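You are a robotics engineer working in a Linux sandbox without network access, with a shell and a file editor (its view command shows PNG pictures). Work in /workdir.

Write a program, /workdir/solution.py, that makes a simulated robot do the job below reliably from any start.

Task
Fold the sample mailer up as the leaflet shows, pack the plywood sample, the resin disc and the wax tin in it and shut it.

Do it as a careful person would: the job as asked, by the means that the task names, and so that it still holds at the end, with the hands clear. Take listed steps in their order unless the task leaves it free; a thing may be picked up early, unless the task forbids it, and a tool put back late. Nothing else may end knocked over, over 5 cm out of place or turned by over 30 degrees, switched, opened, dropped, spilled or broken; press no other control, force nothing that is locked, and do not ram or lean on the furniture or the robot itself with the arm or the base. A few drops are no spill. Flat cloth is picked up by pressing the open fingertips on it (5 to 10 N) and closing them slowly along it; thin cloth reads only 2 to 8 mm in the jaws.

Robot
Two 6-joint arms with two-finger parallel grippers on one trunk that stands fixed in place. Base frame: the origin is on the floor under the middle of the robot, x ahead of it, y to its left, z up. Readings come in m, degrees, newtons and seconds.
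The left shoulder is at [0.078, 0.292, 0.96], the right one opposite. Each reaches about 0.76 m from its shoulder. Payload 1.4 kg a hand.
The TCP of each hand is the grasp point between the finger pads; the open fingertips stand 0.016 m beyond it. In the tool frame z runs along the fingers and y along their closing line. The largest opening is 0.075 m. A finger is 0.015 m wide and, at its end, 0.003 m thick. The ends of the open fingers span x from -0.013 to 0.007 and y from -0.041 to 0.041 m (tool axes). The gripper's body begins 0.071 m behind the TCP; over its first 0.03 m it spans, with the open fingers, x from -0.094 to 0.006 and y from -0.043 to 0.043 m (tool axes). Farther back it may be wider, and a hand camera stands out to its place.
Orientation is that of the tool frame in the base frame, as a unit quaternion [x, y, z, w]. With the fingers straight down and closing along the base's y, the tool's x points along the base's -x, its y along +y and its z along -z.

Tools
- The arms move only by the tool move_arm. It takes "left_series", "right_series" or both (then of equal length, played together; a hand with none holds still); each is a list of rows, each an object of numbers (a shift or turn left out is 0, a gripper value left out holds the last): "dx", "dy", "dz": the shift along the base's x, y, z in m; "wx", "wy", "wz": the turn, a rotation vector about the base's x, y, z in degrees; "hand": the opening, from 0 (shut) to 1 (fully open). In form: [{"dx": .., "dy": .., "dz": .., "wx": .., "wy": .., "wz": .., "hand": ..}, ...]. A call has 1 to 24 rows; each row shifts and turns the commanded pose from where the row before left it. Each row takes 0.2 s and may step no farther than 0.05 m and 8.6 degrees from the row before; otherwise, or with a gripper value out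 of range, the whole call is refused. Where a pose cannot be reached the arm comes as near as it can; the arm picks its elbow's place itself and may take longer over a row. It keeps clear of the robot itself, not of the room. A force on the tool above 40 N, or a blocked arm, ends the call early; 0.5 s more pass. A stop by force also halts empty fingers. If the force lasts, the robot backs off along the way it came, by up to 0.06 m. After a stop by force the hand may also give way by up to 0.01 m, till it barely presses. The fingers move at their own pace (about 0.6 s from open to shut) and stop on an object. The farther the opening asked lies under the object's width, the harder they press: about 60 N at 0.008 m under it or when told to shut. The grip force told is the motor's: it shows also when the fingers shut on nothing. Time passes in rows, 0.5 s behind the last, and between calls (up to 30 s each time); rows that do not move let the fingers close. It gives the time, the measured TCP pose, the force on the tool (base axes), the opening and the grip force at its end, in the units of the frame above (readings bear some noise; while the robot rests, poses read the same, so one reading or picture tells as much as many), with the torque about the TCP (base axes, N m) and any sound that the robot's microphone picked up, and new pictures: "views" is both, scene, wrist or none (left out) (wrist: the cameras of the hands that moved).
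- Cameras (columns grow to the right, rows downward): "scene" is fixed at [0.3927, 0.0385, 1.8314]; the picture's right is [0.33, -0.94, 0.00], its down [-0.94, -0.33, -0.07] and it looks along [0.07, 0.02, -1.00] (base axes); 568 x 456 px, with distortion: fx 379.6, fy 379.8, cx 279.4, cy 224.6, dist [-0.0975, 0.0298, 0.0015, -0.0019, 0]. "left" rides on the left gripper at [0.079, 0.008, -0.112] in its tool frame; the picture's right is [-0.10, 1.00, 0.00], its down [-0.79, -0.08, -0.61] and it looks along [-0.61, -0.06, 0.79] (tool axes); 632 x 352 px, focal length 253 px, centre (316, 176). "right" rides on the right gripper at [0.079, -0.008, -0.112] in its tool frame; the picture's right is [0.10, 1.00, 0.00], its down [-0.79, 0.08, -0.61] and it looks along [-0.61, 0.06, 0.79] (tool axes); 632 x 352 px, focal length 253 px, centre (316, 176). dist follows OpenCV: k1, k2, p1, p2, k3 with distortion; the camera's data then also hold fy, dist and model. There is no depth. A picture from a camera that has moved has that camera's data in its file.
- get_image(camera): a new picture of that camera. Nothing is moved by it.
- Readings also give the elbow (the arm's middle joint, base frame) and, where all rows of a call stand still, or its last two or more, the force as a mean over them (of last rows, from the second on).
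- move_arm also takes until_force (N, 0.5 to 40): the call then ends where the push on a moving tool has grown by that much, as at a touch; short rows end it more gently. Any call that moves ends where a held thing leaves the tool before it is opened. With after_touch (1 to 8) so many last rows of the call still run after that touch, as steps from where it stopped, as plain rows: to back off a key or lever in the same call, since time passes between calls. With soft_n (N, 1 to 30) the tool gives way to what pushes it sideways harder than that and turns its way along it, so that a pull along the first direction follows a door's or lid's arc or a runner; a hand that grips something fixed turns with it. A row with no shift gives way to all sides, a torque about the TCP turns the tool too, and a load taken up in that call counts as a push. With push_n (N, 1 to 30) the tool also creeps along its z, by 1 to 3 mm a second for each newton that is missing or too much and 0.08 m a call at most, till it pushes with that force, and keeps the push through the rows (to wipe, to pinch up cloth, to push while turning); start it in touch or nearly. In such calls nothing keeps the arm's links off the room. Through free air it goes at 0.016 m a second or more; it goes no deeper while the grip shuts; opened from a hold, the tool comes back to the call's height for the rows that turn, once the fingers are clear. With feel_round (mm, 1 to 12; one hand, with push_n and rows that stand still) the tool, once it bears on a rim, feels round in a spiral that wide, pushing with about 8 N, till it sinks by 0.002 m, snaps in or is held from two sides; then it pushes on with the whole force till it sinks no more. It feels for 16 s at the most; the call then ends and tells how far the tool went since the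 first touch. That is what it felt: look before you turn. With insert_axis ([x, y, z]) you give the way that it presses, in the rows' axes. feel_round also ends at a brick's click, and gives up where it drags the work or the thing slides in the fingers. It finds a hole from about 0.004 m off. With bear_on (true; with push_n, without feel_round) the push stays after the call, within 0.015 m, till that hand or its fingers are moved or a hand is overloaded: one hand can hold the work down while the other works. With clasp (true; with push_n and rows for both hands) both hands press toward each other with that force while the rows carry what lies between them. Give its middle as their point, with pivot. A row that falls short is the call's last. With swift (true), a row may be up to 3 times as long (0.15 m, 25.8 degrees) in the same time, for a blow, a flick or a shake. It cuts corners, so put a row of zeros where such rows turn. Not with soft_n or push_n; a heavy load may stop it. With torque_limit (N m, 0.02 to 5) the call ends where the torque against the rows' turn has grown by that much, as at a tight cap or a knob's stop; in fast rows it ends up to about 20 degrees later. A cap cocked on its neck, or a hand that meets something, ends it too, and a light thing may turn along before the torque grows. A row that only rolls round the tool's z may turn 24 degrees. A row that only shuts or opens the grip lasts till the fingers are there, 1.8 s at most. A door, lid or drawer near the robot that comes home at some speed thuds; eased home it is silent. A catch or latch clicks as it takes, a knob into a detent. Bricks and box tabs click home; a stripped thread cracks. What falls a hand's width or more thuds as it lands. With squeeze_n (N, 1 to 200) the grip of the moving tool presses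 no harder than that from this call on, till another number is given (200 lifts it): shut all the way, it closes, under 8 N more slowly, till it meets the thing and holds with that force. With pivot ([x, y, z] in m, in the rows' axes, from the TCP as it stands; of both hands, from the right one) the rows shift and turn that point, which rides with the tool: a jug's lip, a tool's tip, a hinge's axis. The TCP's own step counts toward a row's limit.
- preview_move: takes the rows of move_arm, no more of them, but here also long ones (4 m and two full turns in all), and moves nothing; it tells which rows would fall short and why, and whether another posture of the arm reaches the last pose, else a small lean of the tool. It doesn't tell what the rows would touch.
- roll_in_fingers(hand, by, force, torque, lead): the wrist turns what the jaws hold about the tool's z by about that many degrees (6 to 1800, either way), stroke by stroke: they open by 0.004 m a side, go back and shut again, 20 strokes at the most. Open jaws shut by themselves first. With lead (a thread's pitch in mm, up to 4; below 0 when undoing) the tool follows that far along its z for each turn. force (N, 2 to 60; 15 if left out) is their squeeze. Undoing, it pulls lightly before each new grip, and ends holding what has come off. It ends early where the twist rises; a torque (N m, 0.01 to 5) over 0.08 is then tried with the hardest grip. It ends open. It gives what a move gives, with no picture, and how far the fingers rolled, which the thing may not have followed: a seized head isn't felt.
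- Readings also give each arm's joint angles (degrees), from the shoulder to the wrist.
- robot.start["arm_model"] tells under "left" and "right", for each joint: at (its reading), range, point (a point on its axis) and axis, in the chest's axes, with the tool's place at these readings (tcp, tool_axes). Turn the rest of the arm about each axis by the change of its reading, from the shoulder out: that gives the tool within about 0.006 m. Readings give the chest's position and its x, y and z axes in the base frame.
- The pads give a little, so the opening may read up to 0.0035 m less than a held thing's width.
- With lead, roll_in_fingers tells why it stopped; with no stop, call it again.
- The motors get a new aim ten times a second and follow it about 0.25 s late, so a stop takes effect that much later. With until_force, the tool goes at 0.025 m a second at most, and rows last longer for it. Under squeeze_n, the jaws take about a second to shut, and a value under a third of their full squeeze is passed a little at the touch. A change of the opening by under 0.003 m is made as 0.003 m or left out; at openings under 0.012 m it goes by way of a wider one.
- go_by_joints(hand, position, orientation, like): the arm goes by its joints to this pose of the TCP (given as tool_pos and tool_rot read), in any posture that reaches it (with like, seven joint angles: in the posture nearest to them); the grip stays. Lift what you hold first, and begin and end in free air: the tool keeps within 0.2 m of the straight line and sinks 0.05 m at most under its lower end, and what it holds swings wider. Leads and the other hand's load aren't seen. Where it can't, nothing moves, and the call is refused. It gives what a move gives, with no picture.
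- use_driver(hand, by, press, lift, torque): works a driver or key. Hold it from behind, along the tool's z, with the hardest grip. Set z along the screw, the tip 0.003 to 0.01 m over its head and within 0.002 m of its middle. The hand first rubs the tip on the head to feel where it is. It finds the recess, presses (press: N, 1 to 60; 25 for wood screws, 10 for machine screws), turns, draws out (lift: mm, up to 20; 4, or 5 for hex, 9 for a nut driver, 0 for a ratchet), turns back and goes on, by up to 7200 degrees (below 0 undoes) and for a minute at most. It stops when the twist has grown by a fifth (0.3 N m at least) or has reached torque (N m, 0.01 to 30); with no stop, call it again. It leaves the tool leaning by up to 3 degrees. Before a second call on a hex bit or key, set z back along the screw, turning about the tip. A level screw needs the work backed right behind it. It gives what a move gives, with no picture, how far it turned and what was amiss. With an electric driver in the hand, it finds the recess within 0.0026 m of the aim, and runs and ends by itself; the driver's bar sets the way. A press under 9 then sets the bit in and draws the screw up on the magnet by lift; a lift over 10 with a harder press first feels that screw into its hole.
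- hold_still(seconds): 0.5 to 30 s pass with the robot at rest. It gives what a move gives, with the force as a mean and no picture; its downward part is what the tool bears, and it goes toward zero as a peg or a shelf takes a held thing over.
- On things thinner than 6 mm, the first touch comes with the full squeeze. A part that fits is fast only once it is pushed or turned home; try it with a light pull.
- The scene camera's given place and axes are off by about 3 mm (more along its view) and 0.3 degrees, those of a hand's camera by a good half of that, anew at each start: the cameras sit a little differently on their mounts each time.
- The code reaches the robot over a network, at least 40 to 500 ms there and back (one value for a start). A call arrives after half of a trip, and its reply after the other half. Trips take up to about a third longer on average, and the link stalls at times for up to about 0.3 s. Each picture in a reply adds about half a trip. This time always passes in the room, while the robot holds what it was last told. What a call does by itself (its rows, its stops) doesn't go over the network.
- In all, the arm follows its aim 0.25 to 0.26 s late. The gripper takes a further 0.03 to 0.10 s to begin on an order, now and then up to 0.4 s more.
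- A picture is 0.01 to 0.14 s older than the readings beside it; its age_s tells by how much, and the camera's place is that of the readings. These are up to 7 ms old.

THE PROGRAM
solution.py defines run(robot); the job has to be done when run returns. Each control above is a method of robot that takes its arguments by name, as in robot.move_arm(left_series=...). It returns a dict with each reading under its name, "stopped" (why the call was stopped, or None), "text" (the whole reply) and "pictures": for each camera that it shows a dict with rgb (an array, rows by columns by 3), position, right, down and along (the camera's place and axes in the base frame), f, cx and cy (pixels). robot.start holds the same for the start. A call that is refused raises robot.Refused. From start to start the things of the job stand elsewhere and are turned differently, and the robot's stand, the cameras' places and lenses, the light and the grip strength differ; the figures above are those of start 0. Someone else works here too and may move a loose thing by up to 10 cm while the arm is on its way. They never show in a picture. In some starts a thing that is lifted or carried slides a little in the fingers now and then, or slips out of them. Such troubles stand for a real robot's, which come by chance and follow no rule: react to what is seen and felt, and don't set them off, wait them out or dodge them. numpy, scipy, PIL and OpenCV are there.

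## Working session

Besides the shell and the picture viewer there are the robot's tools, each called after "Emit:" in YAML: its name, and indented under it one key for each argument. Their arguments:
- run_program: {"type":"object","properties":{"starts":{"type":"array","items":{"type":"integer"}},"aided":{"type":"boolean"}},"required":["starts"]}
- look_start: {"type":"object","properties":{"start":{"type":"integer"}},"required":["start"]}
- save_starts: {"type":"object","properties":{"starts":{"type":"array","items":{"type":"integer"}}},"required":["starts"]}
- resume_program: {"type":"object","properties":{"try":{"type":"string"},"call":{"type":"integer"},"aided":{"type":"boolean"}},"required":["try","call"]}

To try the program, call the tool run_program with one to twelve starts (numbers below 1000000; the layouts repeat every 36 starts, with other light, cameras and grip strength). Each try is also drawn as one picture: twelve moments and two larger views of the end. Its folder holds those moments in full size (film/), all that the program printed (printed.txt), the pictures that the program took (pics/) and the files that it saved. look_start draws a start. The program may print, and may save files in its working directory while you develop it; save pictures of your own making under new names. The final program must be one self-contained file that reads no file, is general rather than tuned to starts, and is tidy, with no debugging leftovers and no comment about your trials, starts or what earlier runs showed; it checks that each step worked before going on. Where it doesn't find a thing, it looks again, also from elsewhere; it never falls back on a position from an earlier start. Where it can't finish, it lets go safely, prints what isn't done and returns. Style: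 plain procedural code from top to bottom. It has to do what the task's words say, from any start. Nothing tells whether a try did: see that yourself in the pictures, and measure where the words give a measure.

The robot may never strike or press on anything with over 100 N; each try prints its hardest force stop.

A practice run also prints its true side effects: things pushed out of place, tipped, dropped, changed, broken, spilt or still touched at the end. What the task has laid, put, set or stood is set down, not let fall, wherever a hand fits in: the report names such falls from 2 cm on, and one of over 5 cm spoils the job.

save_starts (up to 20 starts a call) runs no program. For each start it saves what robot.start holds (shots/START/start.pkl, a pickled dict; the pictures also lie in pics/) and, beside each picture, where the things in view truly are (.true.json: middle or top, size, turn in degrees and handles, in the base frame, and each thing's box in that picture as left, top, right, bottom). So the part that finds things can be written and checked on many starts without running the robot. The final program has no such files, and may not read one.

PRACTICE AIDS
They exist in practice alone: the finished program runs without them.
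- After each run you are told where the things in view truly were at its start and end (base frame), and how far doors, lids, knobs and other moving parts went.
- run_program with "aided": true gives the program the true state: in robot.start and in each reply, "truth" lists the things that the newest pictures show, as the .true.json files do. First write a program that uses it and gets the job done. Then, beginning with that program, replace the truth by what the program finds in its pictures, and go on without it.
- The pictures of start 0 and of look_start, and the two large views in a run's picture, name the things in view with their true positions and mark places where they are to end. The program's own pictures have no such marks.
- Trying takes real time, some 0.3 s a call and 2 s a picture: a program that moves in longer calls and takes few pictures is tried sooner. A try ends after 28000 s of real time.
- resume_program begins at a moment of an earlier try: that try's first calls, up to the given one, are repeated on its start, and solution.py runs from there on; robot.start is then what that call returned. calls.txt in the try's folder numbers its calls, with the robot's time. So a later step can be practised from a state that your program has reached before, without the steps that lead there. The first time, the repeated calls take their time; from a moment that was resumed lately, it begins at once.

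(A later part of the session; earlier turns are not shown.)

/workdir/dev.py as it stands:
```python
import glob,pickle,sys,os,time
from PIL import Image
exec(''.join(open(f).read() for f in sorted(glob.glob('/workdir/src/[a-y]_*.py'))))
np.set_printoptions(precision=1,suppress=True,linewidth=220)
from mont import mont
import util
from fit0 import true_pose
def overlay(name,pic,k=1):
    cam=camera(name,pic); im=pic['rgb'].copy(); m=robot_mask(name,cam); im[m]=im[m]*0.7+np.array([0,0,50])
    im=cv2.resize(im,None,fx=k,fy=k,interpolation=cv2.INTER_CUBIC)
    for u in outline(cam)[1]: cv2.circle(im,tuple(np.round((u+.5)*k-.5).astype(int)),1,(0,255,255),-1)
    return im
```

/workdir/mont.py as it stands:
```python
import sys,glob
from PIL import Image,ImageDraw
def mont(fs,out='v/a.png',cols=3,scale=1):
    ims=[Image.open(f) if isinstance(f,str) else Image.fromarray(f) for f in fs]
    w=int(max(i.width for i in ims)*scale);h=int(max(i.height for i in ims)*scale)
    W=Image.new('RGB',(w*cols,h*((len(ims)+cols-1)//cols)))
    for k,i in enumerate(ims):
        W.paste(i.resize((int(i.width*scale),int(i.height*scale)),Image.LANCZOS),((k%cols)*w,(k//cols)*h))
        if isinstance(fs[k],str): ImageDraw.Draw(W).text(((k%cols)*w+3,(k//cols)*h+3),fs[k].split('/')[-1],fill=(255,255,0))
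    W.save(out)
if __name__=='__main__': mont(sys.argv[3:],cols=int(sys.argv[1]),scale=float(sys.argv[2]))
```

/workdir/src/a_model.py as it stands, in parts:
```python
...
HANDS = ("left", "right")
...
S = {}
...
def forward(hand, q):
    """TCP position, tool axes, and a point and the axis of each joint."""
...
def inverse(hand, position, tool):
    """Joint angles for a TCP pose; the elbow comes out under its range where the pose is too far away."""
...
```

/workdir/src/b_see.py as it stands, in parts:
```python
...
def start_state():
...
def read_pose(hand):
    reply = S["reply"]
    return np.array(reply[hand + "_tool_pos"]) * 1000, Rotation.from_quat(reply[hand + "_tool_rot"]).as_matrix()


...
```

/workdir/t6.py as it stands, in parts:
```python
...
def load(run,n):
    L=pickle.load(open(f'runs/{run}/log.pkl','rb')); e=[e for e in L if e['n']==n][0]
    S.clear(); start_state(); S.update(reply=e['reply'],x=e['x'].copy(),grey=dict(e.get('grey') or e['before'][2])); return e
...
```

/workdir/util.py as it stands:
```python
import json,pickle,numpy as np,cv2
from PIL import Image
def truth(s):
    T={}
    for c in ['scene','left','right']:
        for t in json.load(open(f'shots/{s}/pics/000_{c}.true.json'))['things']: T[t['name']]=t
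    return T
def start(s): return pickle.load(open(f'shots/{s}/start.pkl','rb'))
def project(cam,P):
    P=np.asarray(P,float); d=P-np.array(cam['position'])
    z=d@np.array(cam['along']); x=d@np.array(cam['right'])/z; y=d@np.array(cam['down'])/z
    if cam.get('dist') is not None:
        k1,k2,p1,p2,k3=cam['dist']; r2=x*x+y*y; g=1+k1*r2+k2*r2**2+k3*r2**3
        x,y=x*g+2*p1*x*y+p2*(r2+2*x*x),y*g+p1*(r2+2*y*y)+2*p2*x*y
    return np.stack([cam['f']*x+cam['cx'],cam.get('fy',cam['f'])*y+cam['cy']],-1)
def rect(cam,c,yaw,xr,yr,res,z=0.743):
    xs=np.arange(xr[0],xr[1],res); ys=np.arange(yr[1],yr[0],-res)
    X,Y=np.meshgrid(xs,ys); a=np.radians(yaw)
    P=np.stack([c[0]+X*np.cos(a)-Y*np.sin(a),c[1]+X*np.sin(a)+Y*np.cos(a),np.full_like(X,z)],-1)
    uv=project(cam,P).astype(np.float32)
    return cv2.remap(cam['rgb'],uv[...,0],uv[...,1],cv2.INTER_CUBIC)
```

View /workdir/runs/060_start20/film.png

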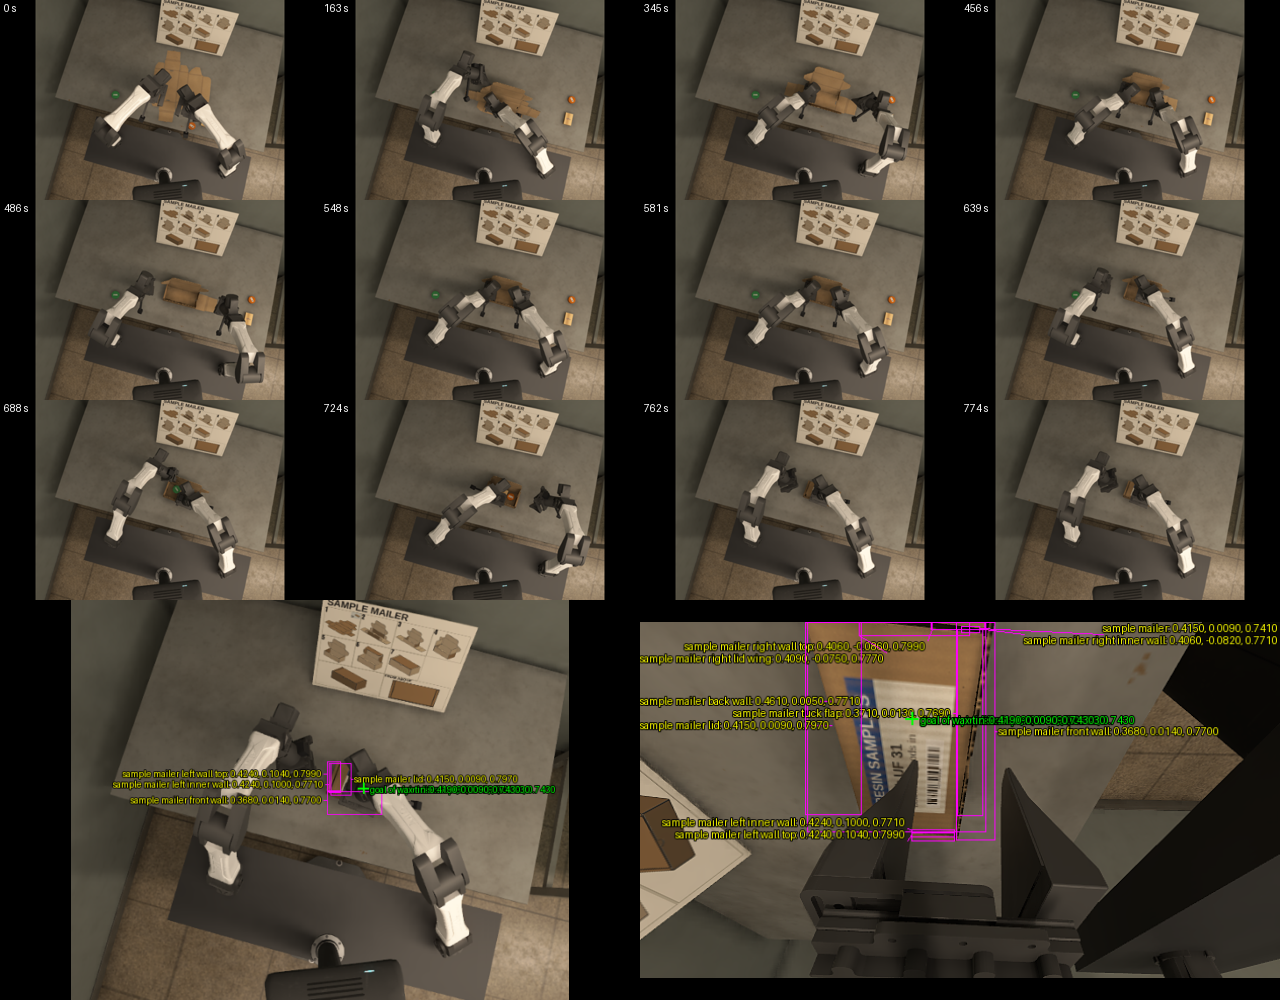

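```bash
cd /workdir && grep -v "^   pic\|^   guess" runs/060_start20/printed.txt | cut -c1-210 | sed -n 1,175p | grep -v "before\|held" | cut -c1-200 | head -150
```

```text
== stage 0
edge 210.0
#19 14s/27 surveyed  M[457.  90. 741.] -173 t0
   est  [ 458.9   92.6 -172.7] 
   true ply [ 303. -169.  749.] y-94 t0 res [253. -94. 748.] y69 t0 wax [316. 389. 749.] y103 t0 | est ply [ 309. -168.  -94.] res [256. -92.   0.] wax [321. 389.   0.]
#21 18s/33 see plywood sample 0.91 [ 305. -166.  -95.] was [ 309. -168.  -94.] grasp (np.float64(-4.0), 0)  M[457.  90. 741.] -173 t0
#24 23s/41 lifted plywood sample R [185.9 237.4  34.9] F[-0.1  0.2 -2.1] o44  M[457.  90. 741.] -173 t0
#31 31s/54 parked plywood sample (np.int64(380), -410, 90) R [142.5 488.1  59.1] F[-0.1  0.1 -2.4] o65  M[457.  90. 741.] -173 t0
#33 34s/59 see resin disc 0.78 [255. -91.   0.] was [256. -92.   0.] grasp (np.float64(76.70135460532612), 0)  M[457.  90. 741.] -173 t0
#36 40s/66 lifted resin disc R [225.8 156.9  34.1] F[ 0.9  0.7 -1.8] o42  M[457.  90. 741.] -173 t0
#45 51s/83 parked resin disc (np.int64(500), -410, 90) R [ 24.  504.1  54.9] F[ 0.9  0.1 -3.1] o64  M[457.  90. 741.] -173 t0
#58 65s/109 left planned [ 457.7  -43.6 -129. ] est [ 480.7  -22.6 -138.6]  M[481. -26. 742.] -139 t0
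#66 74s/121 left planned [ 474.5  -26.3 -136.2] est [ 475.   -30.5 -136.4]  M[474. -34. 742.] -136 t0
#81 89s/147 left planned [397.8 -15.6 -90.2] est [389.2 -20.  -92.4]  M[387. -25. 742.] -92 t0
#91 101s/166 right planned [395.8  -0.4 -90.2] est [392.3  -2.3 -91.5]  M[391.  -5. 742.] -91 t0
#92 101s/167 placed  M[391.  -5. 742.] -91 t0
   est  [392.3  -2.3 -91.5] 
   true ply [ 377. -412.  749.] y-91 t0 res [ 497. -411.  748.] y39 t0 | est ply [ 380. -410.   90.] res [ 500. -410.   90.] wax [321. 389.   0.]
   checkpoint 92
== stage 1
#114 123s/201 push 18 level 1.7 L [130.  163.9   2.6] F[-6.   6.8  2.6] o60 LW=0.6 RBE=0.3 RW=0.3 M[391.  -5. 742.] -91 t0
#116 127s/207 up L [118.1 164.4  35.9] F[ 1.   3.6 -0.6] o60 LW=41.0 RBE=0.3 RW=0.3 M[391.  -5. 742.] -91 t0
#118 128s/211 free L [147.1 161.7  42.9] F[ 8.  -2.6 -1. ] o60 LW=18.3 RBE=0.3 RW=0.3 M[391.  -5. 742.] -91 t0
   est  [395.2  -1.2 -92. ] LW=19~1
#126 136s/223 push 20 level 1.1 L [127.1 165.4   2.1] F[-5.2  5.3  3.3] o60 LW=18.5 RBE=0.3 RW=0.3 M[391.  -5. 742.] -91 t0
#128 140s/229 up L [108.7 165.1  34.7] F[ 0.4  1.1 -1.5] o60 LW=57.6 RBE=0.3 RW=0.3 M[391.  -5. 742.] -91 t0
#130 142s/233 free L [147.5 164.7  42.5] F[ 3.3 -1.5 -2.5] o60 LW=29.3 RBE=0.3 RW=0.3 M[391.  -5. 742.] -91 t0
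   est  [395.8  -0.5 -92.1] LW=30~1
#141 156s/253 wedged L [ 90.6 164.7   4.2] F[-1.7  1.7  0.3] o0 LW=50.6 M[391.  -5. 741.] -91 t0
#144 163s/265 lifted L [ 84.3  16.3 196.9] F[ 3.6  2.5 -1.3] o0 front=67.8 back=9.3 lid=4.4 LFE=0.4 LW=30.7 LO=2.9 RFE=-2.3 RBE=0.3 RO=3.4 M[363.  -5. 785.] -92 t68
#151 170s/279 check front front=28.2 back=-0.3 LFE=0.6 LW=29.5 LO=0.8 RBE=0.3 RO=0.7 M[393.  -6. 742.] -92 t0
   est  [395.3  -3.2 -93. ] front=27~2 LW=28~1
#161 183s/296 wedged L [ 89.6 163.9   3.4] F[-5.7  1.5  1.2] o0 front=28.2 back=0.5 LW=51.4 LO=0.6 RBE=0.3 RW=0.4 RO=0.7 M[394.  -6. 741.] -92 t0
#164 190s/310 lifted L [ 86.   72.  110.4] F[ 5.3  3.  -1.1] o0 front=28.3 back=79.1 lid=4.7 flap=-2.5 LW=31.7 RBE=0.3 RW=0.4 RO=0.6 M[396.  -4. 741.] -93 t0
#171 196s/326 check back front=28.3 back=39.8 lid=1.0 LW=29.7 RBE=0.3 RW=0.4 RO=0.6 M[396.  -4. 741.] -93 t0
   est  [398.   -0.8 -93.6] front=28~1 back=40~0 LW=31~1
   checkpoint 171
== stage 2
#200 230s/410 check front front=80.7 back=38.6 lid=0.6 LFE=-0.7 RFE=-0.7 RBE=0.3 RW=0.4 M[400.  -2. 742.] -94 t0
   est  [401.3   3.  -95. ] front=81~1 back=39~0 LW=31~1
#228 270s/484 check back front=79.4 back=78.4 lid=1.4 LBE=-1.1 LW=27.1 RFE=-0.7 RBE=-1.1 RW=0.4 RT=1.3 M[391.   5. 741.] -91 t0
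   est  [392.2   7.1 -91.6] front=81~0 back=78~1 LW=31~1
   checkpoint 228
== stage 3
#252 297s/535 check left back ear front=79.3 back=69.6 LFE=-0.7 LBE=84.6 LW=27.1 RFE=-0.7 RBE=-1.0 RT=1.3 M[392.   6. 741.] -91 t0
   est  [392.6   8.4 -91.7] front=81~1 back=69~1 LBE=87~6 LW=30~1
#266 314s/567 check left front ear front=71.1 back=69.6 lid=1.0 LFE=92.3 LBE=84.6 RFE=-0.7 RBE=-1.0 RT=1.2 M[395.   7. 741.] -92 t0
   est  [394.6   9.5 -92.4] front=74~1 back=69~1 LFE=93~8 LBE=87~5 LW=29~0
   checkpoint 268
== stage 4
#292 345s/618 check right back ear front=71.1 back=64.5 LFE=92.3 LBE=84.5 RBE=87.6 RW=0.3 RT=1.2 M[396.   6. 741.] -92 t0
   est  [398.7   7.2 -92.4] front=71~1 back=64~1 LFE=93~8 LBE=85~4 LW=29~0 RBE=88~4
#306 361s/648 check right front ear front=70.0 back=64.6 LFE=92.2 LBE=84.5 LW=27.0 RFE=95.6 RBE=87.6 RT=1.1 M[400.   4. 741.] -91 t0
   est  [401.2   6.  -91.7] front=71~1 back=64~1 LFE=93~8 LBE=85~4 LW=29~0 RFE=91~8 RBE=88~3
   checkpoint 308
== stage 5
#332 397s/706 squared front=80.9 back=78.7 lid=1.4 LW=27.0 RFE=95.6 RBE=87.6 RW=-0.9 RT=1.1 M[401.   6. 741.] -90 t0
   est  [402.2   6.1 -91.5] front=81~4 back=79~4 lid=2~4 LFE=90~6 LBE=82~2 LW=29~0 RFE=91~8 RBE=87~3
#339 404s/718 push 18 level 1.5 L [215.4 -20.5   2. ] F[-3.2  8.3 11.3] o60 front=80.9 back=78.6 lid=1.4 LFE=92.2 LBE=84.5 LT=0.5 RFE=95.6 RBE=87.5 RT=1.1 M[401.   6. 741.] -90 t0
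#341 408s/724 up L [187.9 -20.1  62.2] F[1.  3.  0.1] o61 front=80.9 back=78.6 LFE=92.2 LBE=84.5 LW=27.0 LO=9.2 LT=32.1 LI=17.6 RFE=95.6 RBE=87.5 RT=1.1 M[401.   6. 741.] -90 t0
#343 409s/728 free L [229.2 -21.2  44.5] F[0.5 0.  1.9] o60 front=80.9 back=78.6 lid=1.4 LFE=92.2 LT=11.9 LI=4.2 RFE=95.6 RBE=87.5 RW=-0.9 RT=1.1 M[401.   6. 741.] -90 t0
   est  [403.1   7.5 -90.9] front=82~4 back=80~1 lid=2~4 LFE=90~6 LBE=82~2 LW=29~0 LT=15~3 LI=2~3 RFE=91~8 RBE=87~3
#346 412s/733 up L [168.  -21.   52.9] F[-0.5  3.7 -0.7] o71 front=80.9 back=78.6 LFE=92.2 LBE=84.5 LW=27.0 LO=14.9 LT=37.9 LI=17.3 RFE=95.6 RBE=87.5 M[402.   6. 741.] -90 t0
#349 418s/742 over L [109.7 -19.4  17.8] F[-1.1  2.5  3.8] o70 front=80.9 back=76.7 LFE=98.1 LBE=97.3 LW=27.0 LT=154.7 LI=12.3 RFE=95.6 RBE=87.5 M[402.   6. 741.] -90 t0
#351 420s/746 creased front=80.8 back=76.7 LFE=92.3 LBE=84.6 LW=27.0 LT=88.8 LI=6.4 RFE=95.6 RBE=87.5 M[402.   6. 741.] -90 t0
#353 424s/755 gripped L [154.9 -15.3  35.7] F[-2.5  1.5  0.1] o2 front=80.8 back=76.6 LFE=92.3 LBE=84.6 LT=85.0 LI=4.9 RFE=95.6 RBE=87.5 RT=1.0 M[402.   7. 741.] -90 t0
#356 429s/764 raised L [108.5 -15.   91.5] F[-0.9  2.8 -3.3] o2 front=80.8 back=76.6 LFE=92.3 LBE=84.6 LW=27.0 LO=73.3 LT=24.6 RFE=95.6 RBE=87.5 M[402.   7. 742.] -90 t0
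#360 433s/773 raised front=80.8 back=76.6 lid=1.2 LW=27.0 LT=50.4 LI=3.5 RFE=95.6 RBE=87.5 RW=-0.9 RT=1.0 M[402.   7. 741.] -90 t0
#372 445s/798 narrowed L [86.9  0.7 11.8] F[ 1.4 -1.5 -0.8] o29 front=80.8 back=77.0 LFE=89.1 LBE=89.0 LW=27.0 LO=88.7 LT=80.1 LI=80.4 RFE=95.6 RBE=87.5 M[403.   8. 741.] -90 t0
#374 447s/803 squeezed L [93.3 -0.5 11. ] F[ 2.   0.2 -0.5] o9 front=80.7 back=77.1 LFE=89.9 LBE=89.9 LW=27.0 LO=90.4 LT=68.4 LI=111.6 RFE=95.5 RBE=87.5 M[403.   8. 741.] -90 t0
#378 light O=89.9 T=69.7 I=105.2 tab x=86.47 z=2.75 open 12.6 grip 2 F[-1.6  0.9  0.1] tip [93.5 -0.4 24.4]
#380 dragged O=90.1 T=69.3 I=106.2 tab x=87.10 z=2.70 open 13.0 grip 4 F[-1.8  1.3  6.1] tip [93.1  2.  13.4]
#382 open O=89.9 T=69.4 I=106.2 tab x=87.20 z=2.72 open 18.0 grip 0 F[-0.9 -0.1  1.4] tip [94.2  0.1 11. ]
#385 light O=89.7 T=70.4 I=104.2 tab x=86.14 z=2.74 open 12.8 grip 5 F[ 0.9  0.2 -0.5] tip [93.7 -0.8 24. ]
#387 dragged O=90.4 T=71.6 I=108.5 tab x=91.75 z=2.23 open 8.4 grip 44 F[-3.   1.1 13.8] tip [95.6  0.5 14. ]
#389 open O=90.1 T=71.3 I=107.6 tab x=90.53 z=2.31 open 18.4 grip 0 F[-1.   0.3  0.1] tip [93.7 -0.2 10.6]
#392 light O=90.0 T=71.7 I=108.5 tab x=91.86 z=2.27 open 8.6 grip 46 F[-3.3  2.1  0. ] tip [95.3 -0.4 24.3]
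#394 dragged O=90.2 T=74.2 I=106.0 tab x=91.77 z=1.96 open 9.2 grip 5 F[-1.4  0.8  6.2] tip [94.8  2.1 12.8]
#396 open O=89.7 T=74.3 I=104.7 tab x=90.53 z=2.02 open 18.4 grip 0 F[-0.9 -0.4  1.3] tip [94.3  0.8 11.4]
#399 light O=89.6 T=77.0 I=103.3 tab x=91.79 z=1.70 open 8.6 grip 46 F[ 2.5 -1.7  0.5] tip [95.4 -1.4 23.8]
#401 dragged O=89.6 T=78.2 I=102.1 tab x=91.76 z=1.56 open 9.6 grip 5 F[-0.5  0.8  6.3] tip [95.3  1.8 12.5]
#403 open O=89.5 T=77.8 I=101.3 tab x=90.53 z=1.63 open 18.4 grip 0 F[-1.9  0.8  0. ] tip [94.8 -0.  10.8]
   !! 408 ['heard: click']
#412 481s/888 pressed L [90.4 -5.8 60.3] F[-1.2 -0.4  8.5] o0 front=88.3 back=87.8 LFE=89.4 LBE=89.4 LW=27.0 LO=89.7 LT=94.8 LI=85.7 RFE=95.5 RBE=87.5 M[405.   9. 741.] -90 t0
#417 486s/898 locked LFE=89.4 LBE=89.4 LW=27.0 LO=89.5 LT=94.4 LI=84.9 RFE=95.5 RW=-0.8 RT=1.0 M[405.   9. 741.] -90 t0
   est  [407.9  10.5 -90.4] front=88~2 back=88~1 LFE=90~1 LBE=90~1 LW=25~1 LO=88~1 LT=90~3 LI=90~3 RFE=90~8 RBE=86~2
   checkpoint 417
== stage 6
#434 504s/929 push 18 level 2.2 R [214.9 -19.3   2.5] F[-3.4 -8.6 10.9] o60 front=88.3 back=87.0 LFE=89.4 LBE=89.3 LO=89.5 LT=94.4 LI=84.9 RFE=95.5 RT=0.3 M[404.   9. 741.] -91 t0
#436 508s/937 up R [182.9 -20.3  63.4] F[ 0.   0.4 -1. ] o60 front=88.3 back=87.0 LFE=89.4 LBE=89.3 LO=89.5 LT=94.4 LI=84.9 RFE=95.5 RT=1.7 RI=-1.3 M[404.   9. 741.] -91 t0
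#438 509s/940 free R [231.6 -19.   45.9] F[-1.1 -0.5  2. ] o60 front=88.3 back=87.0 LFE=89.4 LBE=89.3 LW=19.0 LO=89.5 LT=94.4 LI=84.9 RT=1.7 RI=-1.3 M[405.   9. 741.] -91 t0
   est  [408.4   9.  -91.7] front=89~2 back=88~0 LFE=90~1 LBE=90~1 LW=26~1 LO=88~1 LT=90~3 LI=90~3 RFE=90~7 RBE=86~2
#443 514s/950 push 20 level 1.9 R [214.9 -19.    3. ] F[-3.7 -9.5 12.5] o60 front=88.4 back=87.0 LFE=89.4 LBE=89.3 LO=89.5 LT=94.4 LI=84.9 RFE=95.5 RT=0.9 M[405.   8. 741.] -91 t0
#445 518s/958 up R [179.5 -20.   61.6] F[ 0.4  0.3 -1.1] o60 front=88.4 back=87.0 LFE=89.4 LBE=89.3 LO=89.5 LT=94.4 LI=84.9 RFE=95.5 RT=3.8 RI=-0.3 M[405.   8. 741.] -91 t0
#447 520s/961 free R [230.7 -19.6  44.5] F[0.1 1.5 1.5] o60 front=88.4 back=87.0 LFE=89.4 LBE=89.3 LW=19.0 LO=89.5 LT=94.4 LI=84.9 RT=3.8 RI=-0.3 M[405.   8. 741.] -91 t0
   est  [409.1   8.3 -91.9] front=89~2 back=88~0 LFE=90~1 LBE=90~1 LW=26~1 LO=88~1 LT=90~3 LI=90~3 RFE=90~7 RBE=86~2 RT=3~3
#451 524s/972 push 22 level 2.3 R [214.6 -18.7   3. ] F[-3.6 -8.8 11. ] o60 front=88.4 back=87.1 LFE=89.4 LBE=89.3 LO=89.5 LT=94.4 LI=84.8 RFE=95.5 RT=2.7 RI=0.6 M[405.   8. 741.] -91 t0
#453 528s/979 up R [185.4 -18.4  63.9] F[ 0.  -2.6 -0.5] o60 front=88.4 back=87.1 LFE=89.4 LBE=89.3 LO=89.5 LT=94.4 LI=84.8 RFE=95.5 RO=10.6 RT=33.5 RI=16.4 M[406.   8. 741.] -91 t0
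#455 530s/983 free R [231.6 -19.6  45.8] F[0.2 1.  1.6] o60 front=88.4 back=87.1 LFE=89.4 LBE=89.3 LW=19.1 LO=89.5 LT=94.4 LI=84.8 RT=13.0 RI=3.2 M[406.   8. 741.] -91 t0
   est  [409.5   8.1 -92. ] front=89~2 back=88~0 LFE=90~1 LBE=90~1 LW=26~1 LO=88~1 LT=90~3 LI=90~3 RFE=90~7 RBE=86~2 RT=15~3 RI=2~3
#458 532s/990 up R [169.6 -19.7  53.2] F[ 0.8 -3.  -0.6] o70 front=88.4 back=87.1 LFE=89.4 LBE=89.3 LO=89.5 LT=94.4 LI=84.8 RFE=95.5 RO=14.8 RT=38.4 RI=15.7 M[406.   8. 741.] -91 t0
#461 538s/1001 over R [110.2 -18.4  18.9] F[-0.8 -1.8  3.4] o70 front=88.4 back=87.2 LFE=89.4 LBE=89.3 LO=89.5 LT=94.4 LI=84.8 RFE=100.3 RBE=99.7 RI=10.8 M[406.   8. 741.] -91 t0
#463 540s/1006 creased front=88.4 back=87.2 LFE=89.4 LBE=89.3 LO=89.5 LT=94.4 LI=84.8 RFE=95.6 RT=89.8 RI=5.1 M[406.   8. 741.] -91 t0
#465 544s/1013 gripped R [154.9 -14.2  36.6] F[-1.2 -1.   0.1] o2 front=88.4 back=87.2 LFE=89.4 LBE=89.3 LO=89.5 LT=94.4 LI=84.8 RFE=95.6 RT=85.9 RI=4.0 M[406.   7. 741.] -91 t0
#468 548s/1024 raised R [109.  -13.6  91.8] F[-0.4 -2.6 -2. ] o2 front=88.4 back=87.2 LFE=89.4 LBE=89.3 LO=89.5 LT=94.4 LI=84.8 RFE=95.6 RW=-0.8 RT=26.5 RI=-0.6 M[407.   7. 741.] -91 t0
#472 553s/1032 raised front=88.4 back=87.2 lid=-2.5 LFE=89.4 LBE=89.3 LW=19.2 LO=89.5 LT=94.4 LI=84.8 RT=52.6 RI=2.2 M[407.   7. 741.] -91 t0
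#484 565s/1061 narrowed R [86.   1.1 11.7] F[0.5 2.2 0.1] o29 front=88.5 LFE=89.4 LBE=89.3 LO=89.5 LT=94.5 LI=84.8 RFE=93.0 RBE=89.5 RO=90.0 RT=98.6 RI=60.1 M[407.   6. 741.] -91 t0
#486 566s/1065 squeezed R [93.1  0.3 11.3] F[-1.3 -1.3  4. ] o8 front=88.6 LFE=89.4 LBE=89.3 LO=89.5 LT=94.5 LI=84.8 RFE=89.8 RBE=89.8 RO=90.4 RT=69.5 RI=110.6 M[408.   6. 741.] -91 t0
#490 light O=90.0 T=70.3 I=109.8 tab x=91.81 z=2.43 open 8.6 grip 36 F[-0.9 -1.8 -0.3] tip [94.6  0.  25.1]
#492 dragged O=90.4 T=76.2 I=104.1 tab x=91.81 z=1.70 open 8.8 grip 36 F[-12.9  -3.9  29.9] tip [97.7 -0.6 18.6]
   !! 493 ['heard: click']
#494 open O=89.5 T=81.7 I=97.5 tab x=90.54 z=1.17 open 17.8 grip 0 F[-0.4 -0.6  2.6] tip [97.1  0.  12.5]
#501 580s/1100 pressed R [93.  -6.4 63. ] F[-2.5 -1.6  8.4] o0 front=89.3 LFE=89.4 LBE=89.4 LO=89.5 LT=94.5 LI=84.8 RFE=90.0 RBE=90.0 RO=90.4 RT=92.7 RI=86.6 M[409.   6. 741.] -91 t0
#506 585s/1110 locked LFE=89.4 LW=22.6 LO=89.5 LT=94.5 LI=84.8 RFE=89.4 RBE=89.4 RW=-0.8 RO=89.5 RT=92.9 RI=86.4 M[409.   6. 741.] -92 t0
   est  [412.    7.2 -92.6] front=88~2 back=87~0 LFE=89~1 LBE=90~1 LW=26~1 LO=88~0 LT=90~3 LI=90~3 RFE=90~1 RBE=90~1 RO=88~1 RT=90~3 RI=90~3
   checkpoint 506
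== stage 7
#508 588s/1114 see plywood sample 0.80 [ 378. -412.  -91.] was [ 380. -410.   90.] grasp (np.float64(0.0), 30) front=89.4 back=89.0 lid=-1.5 flap=1.2 LFE=89.4 LW=22.6 LO=89.5 LT=94.5 LI=84.8 RT=92.9 R
#511 593s/1120 lifted plywood sample R [420.3 -15.8  33.8] F[ 0.3 -0.2 -2.8] o44 front=89.4 back=89.0 lid=-1.5 flap=1.2 LFE=89.4 LW=22.6 LO=89.5 LT=94.5 LI=84.8 RT=92.9 RI=86.4 M[409.   6. 741.] -92 t
#516 597s/1129 in hand plywood sample 0.73 [-1.  -0.   1.6] R [184.  -20.6  42.7] F[-3.  -1.7  0.4] o44 LFE=89.4 LW=22.6 LO=89.5 LT=94.5 LI=84.8 RFE=89.4 RBE=89.4 RW=-0.8 RO=89.5 RT=92.9 RI=86.4 M[409
   true ply [ 382. -178.  786.] y-92 t0 res [ 497. -411.  748.] y39 t0 wax [316. 389. 749.] y103 t0 | est ply [ 378. -412.  -91.] res [ 500. -410.   90.] wax [321. 389.   0.]
#521 604s/1142 lowered R [ 2.1  2.2 13.9] F[-1.7 -1.8  1.2] o44 front=89.4 back=89.1 lid=-1.5 LFE=89.4 LO=89.5 LI=84.8 RFE=89.4 RBE=89.4 RO=89.5 RT=92.9 RI=86.4 M[409.   6. 743.] -92 t2
#527 609s/1153 released R [1.1 2.1 7.8] F[-0.3 -0.6  2.2] o52 front=89.4 back=88.9 lid=-2.1 LFE=89.4 LO=89.5 LI=84.8 RFE=89.4 RBE=89.4 RO=89.5 RT=92.9 RI=86.4 M[411.   7. 742.] -93 t0
#530 611s/1157 packed plywood sample 0.36 [ 42.8 -14.1 -78.4] R [ 2.5 -1.6 82.8] F[ 1.6  0.7 -2.6] o51 front=89.4 back=89.0 lid=-1.5 flap=1.2 LT=94.5 LI=84.8 RBE=89.4 RW=-0.8 RO=89.5 RT=92.9 RI=86.4 M
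   true ply [414.   3. 752.] y-95 t0 res [ 497. -411.  748.] y39 t0 wax [316. 389. 749.] y103 t0 | est ply [414.8   4.1   0. ] res [ 500. -410.   90.] wax [321. 389.   0.]
#533 617s/1164 see resin disc 0.74 [ 498. -414.    0.] was [ 500. -410.   90.] grasp (np.float64(45.96375653207352), 0) front=89.4 back=89.0 lid=-1.5 flap=1.2 LFE=89.4 LW=22.7 LO=89.5 LT=94.5 LI=84.8 
#535 618s/1167 see resin disc 0.78 [ 498. -414.    0.] was [ 498. -414.    0.] grasp (np.float64(45.41108126712537), 0) front=89.4 back=89.0 lid=-1.5 flap=1.2 LFE=89.4 LW=22.7 LO=89.5 LT=94.5 LI=84.8 
#538 623s/1173 lifted resin disc R [416.1 103.6  33.7] F[ 4.4 -0.3 -2.8] o42 front=89.4 back=89.0 lid=-1.5 flap=1.2 LFE=89.4 LW=22.7 LO=89.5 LT=94.5 LI=84.8 RO=89.5 RT=92.9 RI=86.4 M[411.   7. 741.] -
#543 627s/1182 in hand resin disc 0.64 [ -1.   -0.  -87.2] R [184.9 -18.2  44.5] F[-3.5 -2.4  0.3] o42 front=89.4 LFE=89.4 LW=22.7 LO=89.5 LT=94.5 LI=84.8 RBE=89.4 RW=-0.8 RO=89.5 RT=92.9 RI=86.4 M[41
   true ply [414.   3. 752.] y-95 t0 res [ 383. -177.  785.] y81 t11 wax [316. 389. 749.] y103 t0 | est ply [414.8   4.1   0. ] res [ 498. -414.    0.] wax [321. 389.   0.]
#548 634s/1193 lowered R [53.9  8.1 14. ] F[-2.5 -3.6  2.1] o42 front=89.4 back=89.0 lid=-4.2 LFE=89.4 LW=22.7 LT=94.5 RBE=89.4 RW=-0.8 RO=89.5 RT=92.9 RI=86.4 M[411.   7. 741.] -93 t0
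#551 637s/1199 released R [52.3  9.6 12.7] F[-2.1 -1.9  1.2] o50 front=89.4 back=89.0 lid=-3.4 LFE=89.4 LW=22.7 LT=94.5 RBE=89.4 RW=-0.8 RO=89.5 RT=92.9 RI=86.4 M[411.   7. 742.] -93 t1
#554 638s/1204 packed resin disc 0.66 [ 50.9  10.1 -87.2] R [58.8  6.4 83.2] F[ 0.6  0.6 -1.9] o50 front=89.4 back=89.0 lid=-1.4 flap=-0.8 LW=22.7 LT=94.5 RBE=89.4 RW=-0.8 RO=89.5 RT=92.9 RI=86.4 M[41
   true ply [414.   3. 752.] y-95 t0 res [417. -49. 751.] y81 t0 wax [316. 389. 749.] y103 t0 | est ply [414.8   4.1   0. ] res [420.4 -44.3   0. ] wax [321. 389.   0.]
#557 644s/1210 see wax tin 0.80 [324. 391.   0.] was [321. 389.   0.] grasp (np.float64(-41.170820383554386), 0) front=89.4 back=89.0 lid=-1.4 flap=-0.8 LFE=89.4 LT=94.5 LI=84.8 RW=-0.8 RO=89.5 RT=92.
#560 649s/1216 lifted wax tin L [ 379.3 -109.2   33.4] F[ 1.4 -0.8 -2.9] o45 front=89.4 back=89.0 lid=-1.4 flap=-0.8 LFE=89.4 LT=94.5 LI=84.8 RW=-0.8 RO=89.5 RT=92.9 RI=86.4 M[411.   7. 741.] -93 t0
#565 652s/1225 in hand wax tin 0.61 [ -0.9   2.1 -86.3] L [184.3 -23.6  43.7] F[-2.   0.7 -0.7] o45 front=89.4 LFE=89.4 LBE=89.4 LW=22.7 LO=89.5 LT=94.5 LI=84.8 RW=-0.8 RO=89.5 RT=92.9 RI=86.4 M[411. 
   true ply [414.   3. 752.] y-95 t0 res [417. -49. 751.] y81 t0 wax [397. 189. 789.] y53 t11 | est ply [414.8   4.1   0. ] res [420.4 -44.3   0. ] wax [324. 391.   0.]
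   !! 569 ['the left forearm leant on something, up to 12 N']
#569 658s/1235 lowered L [43.9 23.6 24.2] F[-3.6  2.2  9. ] o45 front=89.4 back=89.0 lid=7.7 LFE=89.4 LBE=89.4 LW=22.7 LO=89.5 LT=94.5 LI=84.8 RT=92.9 RI=86.4 M[412.   7. 749.] -93 t9
   !! 570 ['the left forearm leant on something, up to 17 N']
#570 659s/1237 released L [42.5 23.1 23.9] F[-4.2  2.7 10.8] o54 front=88.7 back=87.4 lid=3.8 LFE=89.4 LBE=89.4 LW=22.7 LO=89.5 LT=94.5 LI=84.8 RT=93.0 RI=86.3 M[415.   9. 745.] -96 t5
   !! 571 ['the left forearm leant on something, up to 11 N']
#573 661s/1242 packed wax tin 0.80 [ 42.2  27.4 -86.3] L [52.1  4.6 82.7] F[ 3.4 -2.6 -1.8] o54 front=89.1 back=89.0 lid=-1.5 LFE=89.4 LBE=89.4 LW=22.8 LO=89.5 LT=94.5 LI=84.8 RT=93.0 M[415.   9. 741.
   true ply [419.   2. 752.] y-99 t0 res [419. -48. 751.] y79 t0 wax [441.  46. 752.] y48 t0 | est ply [414.8   4.1   0. ] res [420.4 -44.3   0. ] wax [427.5  49.9   0. ]
   checkpoint 574
== stage 8
#585 674s/1266 front gripped R [ 50.1 -47.7  35. ] F[-3.2 -3.4 22.4] o3 front=89.8 back=89.2 lid=-1.3 LW=22.8 LO=89.5 LT=94.5 RBE=89.4 RW=-0.8 RO=89.5 RT=93.0 RI=86.3 M[415.   9. 741.] -96 t0
#586 676s/1273 behind L [114.5  79.8 109. ] F[ 7.7  1.  -0.4] o0 front=89.9 back=89.3 LBE=89.4 LW=22.8 LO=89.5 LT=94.5 LI=84.7 RBE=89.4 RO=89.5 RT=93.0 RI=86.3 M[415.   9. 741.] -96 t0
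#596 688s/1308 pinched L [ 56.   44.2 107.9] F[1.2 0.7 0.7] o10 front=90.1 lid=0.7 LBE=89.4 LW=168.4 LT=94.6 LI=84.7 RBE=89.4 RO=89.5 RT=93.1 RI=86.2 M[415.   9. 742.] -96 t0
```

```bash
cd /workdir && for s in 0 16 15 27 35; do echo "=== $s"; grep -A1 "push [0-9]" runs/060_start$s/printed.txt | grep -v "^--" | sed -E 's/ (front|back|lid|LFE|LBE|RFE|RBE|flap)=[-0-9.]+//g' | cut -c1-150; done; cat d9.py
```

```text
=== 0
#142 171s/238 push 18 level 0.9 L [129.1 164.    2.3] F[-5.8  6.6  4.1] o60 LW=0.5 RW=0.3 M[393.   1. 742.] -91 t0
#144 175s/243 up L [105.6 163.9  36.8] F[ 1.   0.8 -0.9] o59 LW=12.8 RW=0.3 M[393.   1. 742.] -91 t0
#155 186s/261 push 20 level 0.5 L [128.7 164.5   2.4] F[-8.3  7.2  2.3] o60 LW=13.7 RW=0.3 M[393.   1. 742.] -91 t0
#157 190s/266 up L [108.4 165.1  36.3] F[ 3.2  0.3 -0.3] o60 LW=58.9 RW=0.3 M[393.   1. 742.] -91 t0
#375 478s/756 push 18 level 1.6 L [215.5 -21.2   2.6] F[-1.9  4.6  1.6] o60 RT=1.1 M[404.  11. 741.] -90 t0
#377 482s/762 up L [182.5 -22.   65. ] F[ 0.   0.6 -1.4] o60 LW=25.6 LO=0.4 LT=2.2 LI=-1.5 M[405.  11. 741.] -90 t0
#385 490s/778 push 20 level 1.9 L [214.8 -19.9   3.3] F[-1.4  6.4  1.5] o60 LT=2.4 LI=-1.3 RT=1.1 M[405.  12. 741.] -90 t0
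#387 494s/785 up L [188.8 -19.6  65.4] F[2.  1.9 0. ] o60 LW=25.6 LO=12.6 LT=29.2 LI=14.5 M[405.  12. 741.] -90 t0
#479 596s/986 push 18 level 1.5 R [215.2 -19.    1.5] F[-5.8 -7.3  9. ] o60 LO=41.9 LT=55.9 LI=64.2 M[410.  16. 741.] -91 t0
#481 600s/992 up R [185.  -20.6  60. ] F[-0.3 -0.5 -0.9] o60 LO=41.8 LT=55.9 LI=64.2 RT=2.2 RI=-1.3 M[410.  16. 741.] -91 t0
#488 608s/1004 push 20 level 1.5 R [216.  -19.5   1.9] F[-4.9 -8.9 10.7] o59 LO=41.7 LT=56.0 LI=64.2 RT=1.3 M[410.  16. 741.] -91 t0
#490 611s/1011 up R [189.3 -18.9  62.3] F[ 0.3 -3.6 -1.5] o60 LO=41.7 LT=56.0 LI=64.2 RO=9.2 RT=32.7 RI=15.7 M[410.  16. 741.] -91 t0
=== 16
#167 208s/300 push 18 level 0.4 L [128.8 166.6   2. ] F[-4.2  5.7  3.5] o60 LW=0.3 RW=0.3 M[405.  12. 742.] -92 t0
#169 212s/310 up L [104.7 166.1  35.2] F[1.2 0.6 0.2] o60 LW=8.4 RW=0.3 M[405.  12. 742.] -92 t0
#180 224s/339 push 20 level -0.1 L [127.7 165.9   1.2] F[-5.4  7.4  5.5] o60 LW=8.9 RW=0.3 M[405.  12. 742.] -92 t0
#182 228s/347 up L [112.1 166.7  33.7] F[ 0.9  1.6 -0.9] o60 LW=50.2 RW=0.3 M[405.  12. 742.] -92 t0
#191 237s/367 push 22 level 0.2 L [123.8 166.1   0.7] F[-7.9  7.6  5.5] o60 LW=25.1 RW=0.3 M[405.  12. 742.] -92 t0
#193 241s/373 up L [105.4 164.6  32.4] F[ 2.   1.5 -2.6] o60 LW=61.1 RW=0.3 M[405.  12. 742.] -92 t0
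#428 559s/896 push 18 level 1.5 L [214.6 -21.    2.3] F[-4.   7.2  8.6] o60 LT=0.4 RT=1.1 M[417.  24. 741.] -94 t0
#430 563s/902 up L [179.4 -21.7  61.7] F[ 2.3  0.1 -1.1] o60 LW=25.9 LT=3.0 LI=-0.4 RT=1.1 M[417.  24. 741.] -94 t0
#437 570s/914 push 20 level 1.4 L [214.1 -20.    2.5] F[-3.6  7.6 10.1] o60 LT=2.2 RT=1.1 M[417.  25. 741.] -94 t0
#439 574s/920 up L [189.5 -19.3  61.7] F[ 2.4  1.6 -0.4] o60 LW=25.9 LO=9.4 LT=29.5 LI=16.0 RT=1.1 M[417.  25. 741.] -94 t0
#530 677s/1133 push 18 level 1.0 R [221.8 -24.    2.2] F[ -7.8 -12.6  23.7] o59 LO=89.5 LT=94.1 LI=85.2 RT=-0.8 RI=1.0 M[422.  29. 741.] -94 t0
#532 681s/1140 up R [180.  -21.2  59.8] F[ 0.8 -0.6 -1.4] o60 LO=89.5 LT=94.1 LI=85.2 RI=0.7 M[422.  29. 741.] -95 t0
#540 690s/1157 push 20 level 0.8 R [221.5 -23.1   2.7] F[ -8.2 -11.7  25.6] o59 LO=89.5 LT=94.1 LI=85.2 RT=-0.8 RI=1.0 M[422.  28. 741.] -95 t0
#542 694s/1163 up R [178.  -21.3  63.4] F[ 0.2 -0.6  0.4] o60 LO=89.5 LT=94.1 LI=85.2 RT=-0.9 RI=0.9 M[423.  28. 741.] -95 t0
#549 702s/1181 push 22 level 1.7 R [221.7 -22.4   3.3] F[ -8.1 -13.9  23.1] o59 LO=89.5 LT=94.1 LI=85.2 RT=-0.7 RI=0.9 M[423.  28. 741.] -95 t0
#551 706s/1188 up R [177.5 -20.8  60.7] F[-0.5 -0.3  0. ] o60 LO=89.5 LT=94.1 LI=85.2 RT=-0.8 RI=0.8 M[423.  28. 741.] -95 t0
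#559 714s/1205 push 24 level 0.9 R [222.5 -24.5   3.9] F[ -8.5 -14.3  29.7] o58 LO=89.5 LT=94.1 LI=85.2 RT=-1.0 RI=1.2 M[424.  27. 741.] -95 t0
#561 718s/1211 up R [173.6 -23.5  60.6] F[ 0.1  0.  -0.1] o60 LO=89.5 LT=94.1 LI=85.2 RT=-1.0 M[424.  27. 741.] -95 t0
=== 15
#109 123s/187 push 18 level -0.1 L [127.9 165.7   1.2] F[-1.8  5.6  3.8] o60 LW=0.4 RW=0.3 M[399.   5. 742.] -92 t0
#111 127s/193 up L [108.  163.4  34.5] F[ 0.2  0.9 -0.5] o60 LW=14.6 RW=0.3 M[399.   5. 742.] -92 t0
#122 138s/211 push 20 level -0.5 L [126.5 166.1   1.2] F[6.4 1.9 3.2] o60 LW=14.8 RW=0.3 M[399.   5. 742.] -92 t0
#124 142s/216 up L [109.3 166.7  34.1] F[ 0.3  0.6 -1.9] o60 LW=55.0 RW=0.3 M[399.   5. 742.] -92 t0
#332 412s/704 push 18 level 2.5 L [215.3 -19.7   4.4] F[0.3 4.8 2.6] o60 RT=1.1 M[409.  17. 741.] -92 t0
#334 415s/710 up L [187.4 -16.8  66.3] F[ 0.5 -0.9 -1. ] o60 LW=26.4 LO=0.8 LT=-0.8 LI=-0.9 M[409.  17. 741.] -92 t0
#341 423s/724 push 20 level 2.5 L [215.2 -18.4   4.3] F[-2.3  5.5  2.9] o60 RT=1.1 M[410.  17. 741.] -92 t0
#343 427s/729 up L [180.3 -19.4  67.7] F[-0.1 -0.3 -2.1] o60 LW=26.4 LO=0.9 LT=-0.5 LI=-0.8 M[410.  17. 741.] -92 t0
#351 435s/741 push 22 level 2.3 L [214.8 -20.5   5.5] F[-0.6  6.8  0.4] o60 LO=0.4 LT=0.3 RT=1.1 M[410.  18. 741.] -92 t0
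#353 439s/746 up L [180.2 -19.   64.9] F[ 1.1 -0.4 -0.5] o60 LW=26.4 LO=0.6 LT=0.7 LI=-0.7 M[410.  18. 741.] -92 t0
#360 446s/761 push 24 level 2.2 L [214.5 -20.    4.9] F[-3.1  8.7  4.5] o60 LT=1.8 LI=0.9 RT=1.1 M[411.  18. 741.] -92 t0
#362 450s/766 up L [184.8 -19.2  65.2] F[1.4 1.9 0. ] o60 LW=26.4 LO=8.0 LT=35.9 LI=17.6 M[411.  18. 741.] -92 t0
#453 547s/971 push 18 level 1.7 R [221.7 -20.9   3.2] F[ -5.8 -11.1  20.8] o59 LO=89.3 LT=71.9 LI=101.5 RT=-0.6 RI=0.7 M[415.  22. 741.] -92 t0
#455 551s/978 up R [179.4 -21.6  61.7] F[ 0.2 -0.7 -1.2] o60 LO=89.3 LT=72.1 LI=101.3 RT=-0.6 RI=0.7 M[415.  22. 741.] -92 t0
#461 557s/991 push 20 level 2.3 R [221.1 -22.7   3.9] F[ -8.5 -11.6  24.4] o59 LO=89.3 LT=72.3 LI=100.8 RT=-0.8 RI=1.0 M[416.  22. 741.] -92 t0
#463 561s/998 up R [180.  -19.3  60.8] F[ 1.  -0.3 -1.4] o60 LO=89.3 LT=72.5 LI=100.5 RI=0.9 M[416.  22. 741.] -92 t0
#470 568s/1012 push 22 level 2.2 R [220.  -19.9   4.8] F[ -5.9 -11.5  17.5] o59 LO=89.3 LT=72.8 LI=99.9 RT=-0.5 RI=0.7 M[416.  21. 741.] -92 t0
#472 572s/1018 up R [176.5 -18.6  62. ] F[ 1.  -0.4 -1.1] o60 LO=89.2 LT=72.9 LI=99.7 RT=-0.4 M[416.  21. 741.] -92 t0
#478 578s/1030 push 24 level 2.2 R [220.5 -21.1   5. ] F[ -8.5 -13.6  26.1] o59 LO=89.2 LT=73.2 LI=99.2 RT=-0.8 RI=1.0 M[417.  21. 742.] -92 t0
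#480 582s/1036 up R [173.  -19.4  63.5] F[ 2.   1.1 -0.8] o60 LO=89.2 LT=73.3 LI=98.9 RT=0.4 M[417.  21. 741.] -93 t0
=== 27
#186 214s/337 push 18 level 1.2 L [130.5 165.2   3.1] F[-4.1  7.1  7. ] o60 RW=0.3 M[346.   0. 742.] -88 t0
#188 218s/346 up L [104.6 165.1  35.4] F[ 0.7  0.1 -1.9] o60 RW=0.3 M[346.   0. 742.] -88 t0
#197 228s/373 push 20 level 1.3 L [129.3 165.5   3.3] F[-3.5  6.6  6.6] o60 LW=1.2 RW=0.3 M[346.   0. 742.] -88 t0
#199 231s/381 up L [116.6 166.2  36.2] F[0.1 3.6 0.6] o61 LW=41.8 RW=0.3 M[346.   0. 742.] -88 t0
#209 242s/405 push 22 level 0.8 L [126.8 166.2   2.7] F[-4.3  6.8  7.3] o60 LW=20.2 RW=0.3 M[346.   0. 742.] -88 t0
#211 245s/412 up L [104.8 166.3  35. ] F[ 1.7  0.4 -1.3] o60 LW=63.6 RW=0.3 M[346.   0. 742.] -88 t0
=== 35
#199 244s/369 push 18 level 0.6 L [129.3 165.4   1.7] F[-2.4  4.4  3.7] o60 RW=0.3 M[420.  -2. 742.] -91 t0
#201 248s/377 up L [104.7 165.7  37. ] F[ 1.6 -2.  -0.1] o60 LW=4.1 RW=0.3 M[420.  -2. 742.] -91 t0
#209 256s/395 push 20 level 1.1 L [128.7 165.7   2.1] F[-10.5   8.2   3.7] o60 LW=4.3 RW=0.3 M[420.  -2. 742.] -91 t0
#211 259s/402 up L [111.8 166.   38. ] F[-2.9  4.2  0.9] o60 LW=51.6 RW=0.3 M[420.  -2. 742.] -91 t0
# d9.py RUN HAND A B [finger]: aim and tip in the mailer's frame per call
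import sys
exec(open('/workdir/dev.py').read())
import pickle,glob
run,hand,a,b=sys.argv[1],sys.argv[2],int(sys.argv[3]),int(sys.argv[4]); fg=int(sys.argv[5]) if len(sys.argv)>5 else 0
start_state()
for n,sent,r,x in pickle.load(open(glob.glob(f'runs/{run}*/moves.pkl')[0],'rb')):
    S['reply']=r; S['x']=x; S['sent']=sent
    if a<=n<=b: print(n, round(r['time'],1), 'aim',local(hand,aimed(hand),fg).round(1),'tip',tip_of(hand,fg).round(1),'F',r[hand+'_force'],round(r[hand+'_opening']*1000), [l[:100] for l in r['text'].split('\n') if 'heard' in l or 'stopped' in l])
```

```bash
cd /workdir && cat dev.py && cat > t8.py <<'E'
# joint stiffness from logs
exec(open('/workdir/dev.py').read())
import pickle,glob
start_state()
rows=[]
for run in glob.glob('runs/060_*'):
  for n,sent,r,x in pickle.load(open(run+'/moves.pkl','rb')):
    if r['stopped']: continue
    S['reply']=r
    for h in HANDS:
        p,t=read_pose(h); q=inverse(h,p,t); qc=inverse(h,*sent[h][:2]); P,T,pts,ax=forward(h,q)
        F=np.array(r[h+'_force']); M=np.array(r[h+'_moment'])
        tau=np.array([ax[j]@(np.cross((P-pts[j])/1000,F)+M) for j in range(6)])
        rows.append((tau,np.radians(q-qc)))
tau=np.array([r[0] for r in rows]); dq=np.array([r[1] for r in rows])
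for j in range(6):
    m=(abs(dq[:,j])<0.3)&(abs(dq[:,j])>np.percentile(abs(dq[:,j]),70))
    k=np.polyfit(dq[m,j],tau[m,j],1); print(j,k,np.std(tau[m,j]-np.polyval(k,dq[m,j])), 'free dq sd',np.degrees(np.median(abs(dq[:,j]))))
E
python3 t8.py
```

```text
import glob,pickle,sys,os,time
from PIL import Image
exec(''.join(open(f).read() for f in sorted(glob.glob('/workdir/src/[a-y]_*.py'))))
np.set_printoptions(precision=1,suppress=True,linewidth=220)
from mont import mont
import util
from fit0 import true_pose
def overlay(name,pic,k=1):
    cam=camera(name,pic); im=pic['rgb'].copy(); m=robot_mask(name,cam); im[m]=im[m]*0.7+np.array([0,0,50])
    im=cv2.resize(im,None,fx=k,fy=k,interpolation=cv2.INTER_CUBIC)
    for u in outline(cam)[1]: cv2.circle(im,tuple(np.round((u+.5)*k-.5).astype(int)),1,(0,255,255),-1)
    return im
0 [40.9 -0.3] 0.9666219636225069 free dq sd 0.15673065828274435
1 [125.4  -4.2] 2.1327682962286443 free dq sd 0.3554014853573797
2 [30.5 -0.8] 1.5624970596451846 free dq sd 0.3224426931380364
3 [10.4  0.1] 0.5873627175809286 free dq sd 0.5560967031608044
4 [11.9  0. ] 0.27175843946255923 free dq sd 0.26933027364127327
5 [ 6.1 -0. ] 0.12180981163465764 free dq sd 0.1994370738537512
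```

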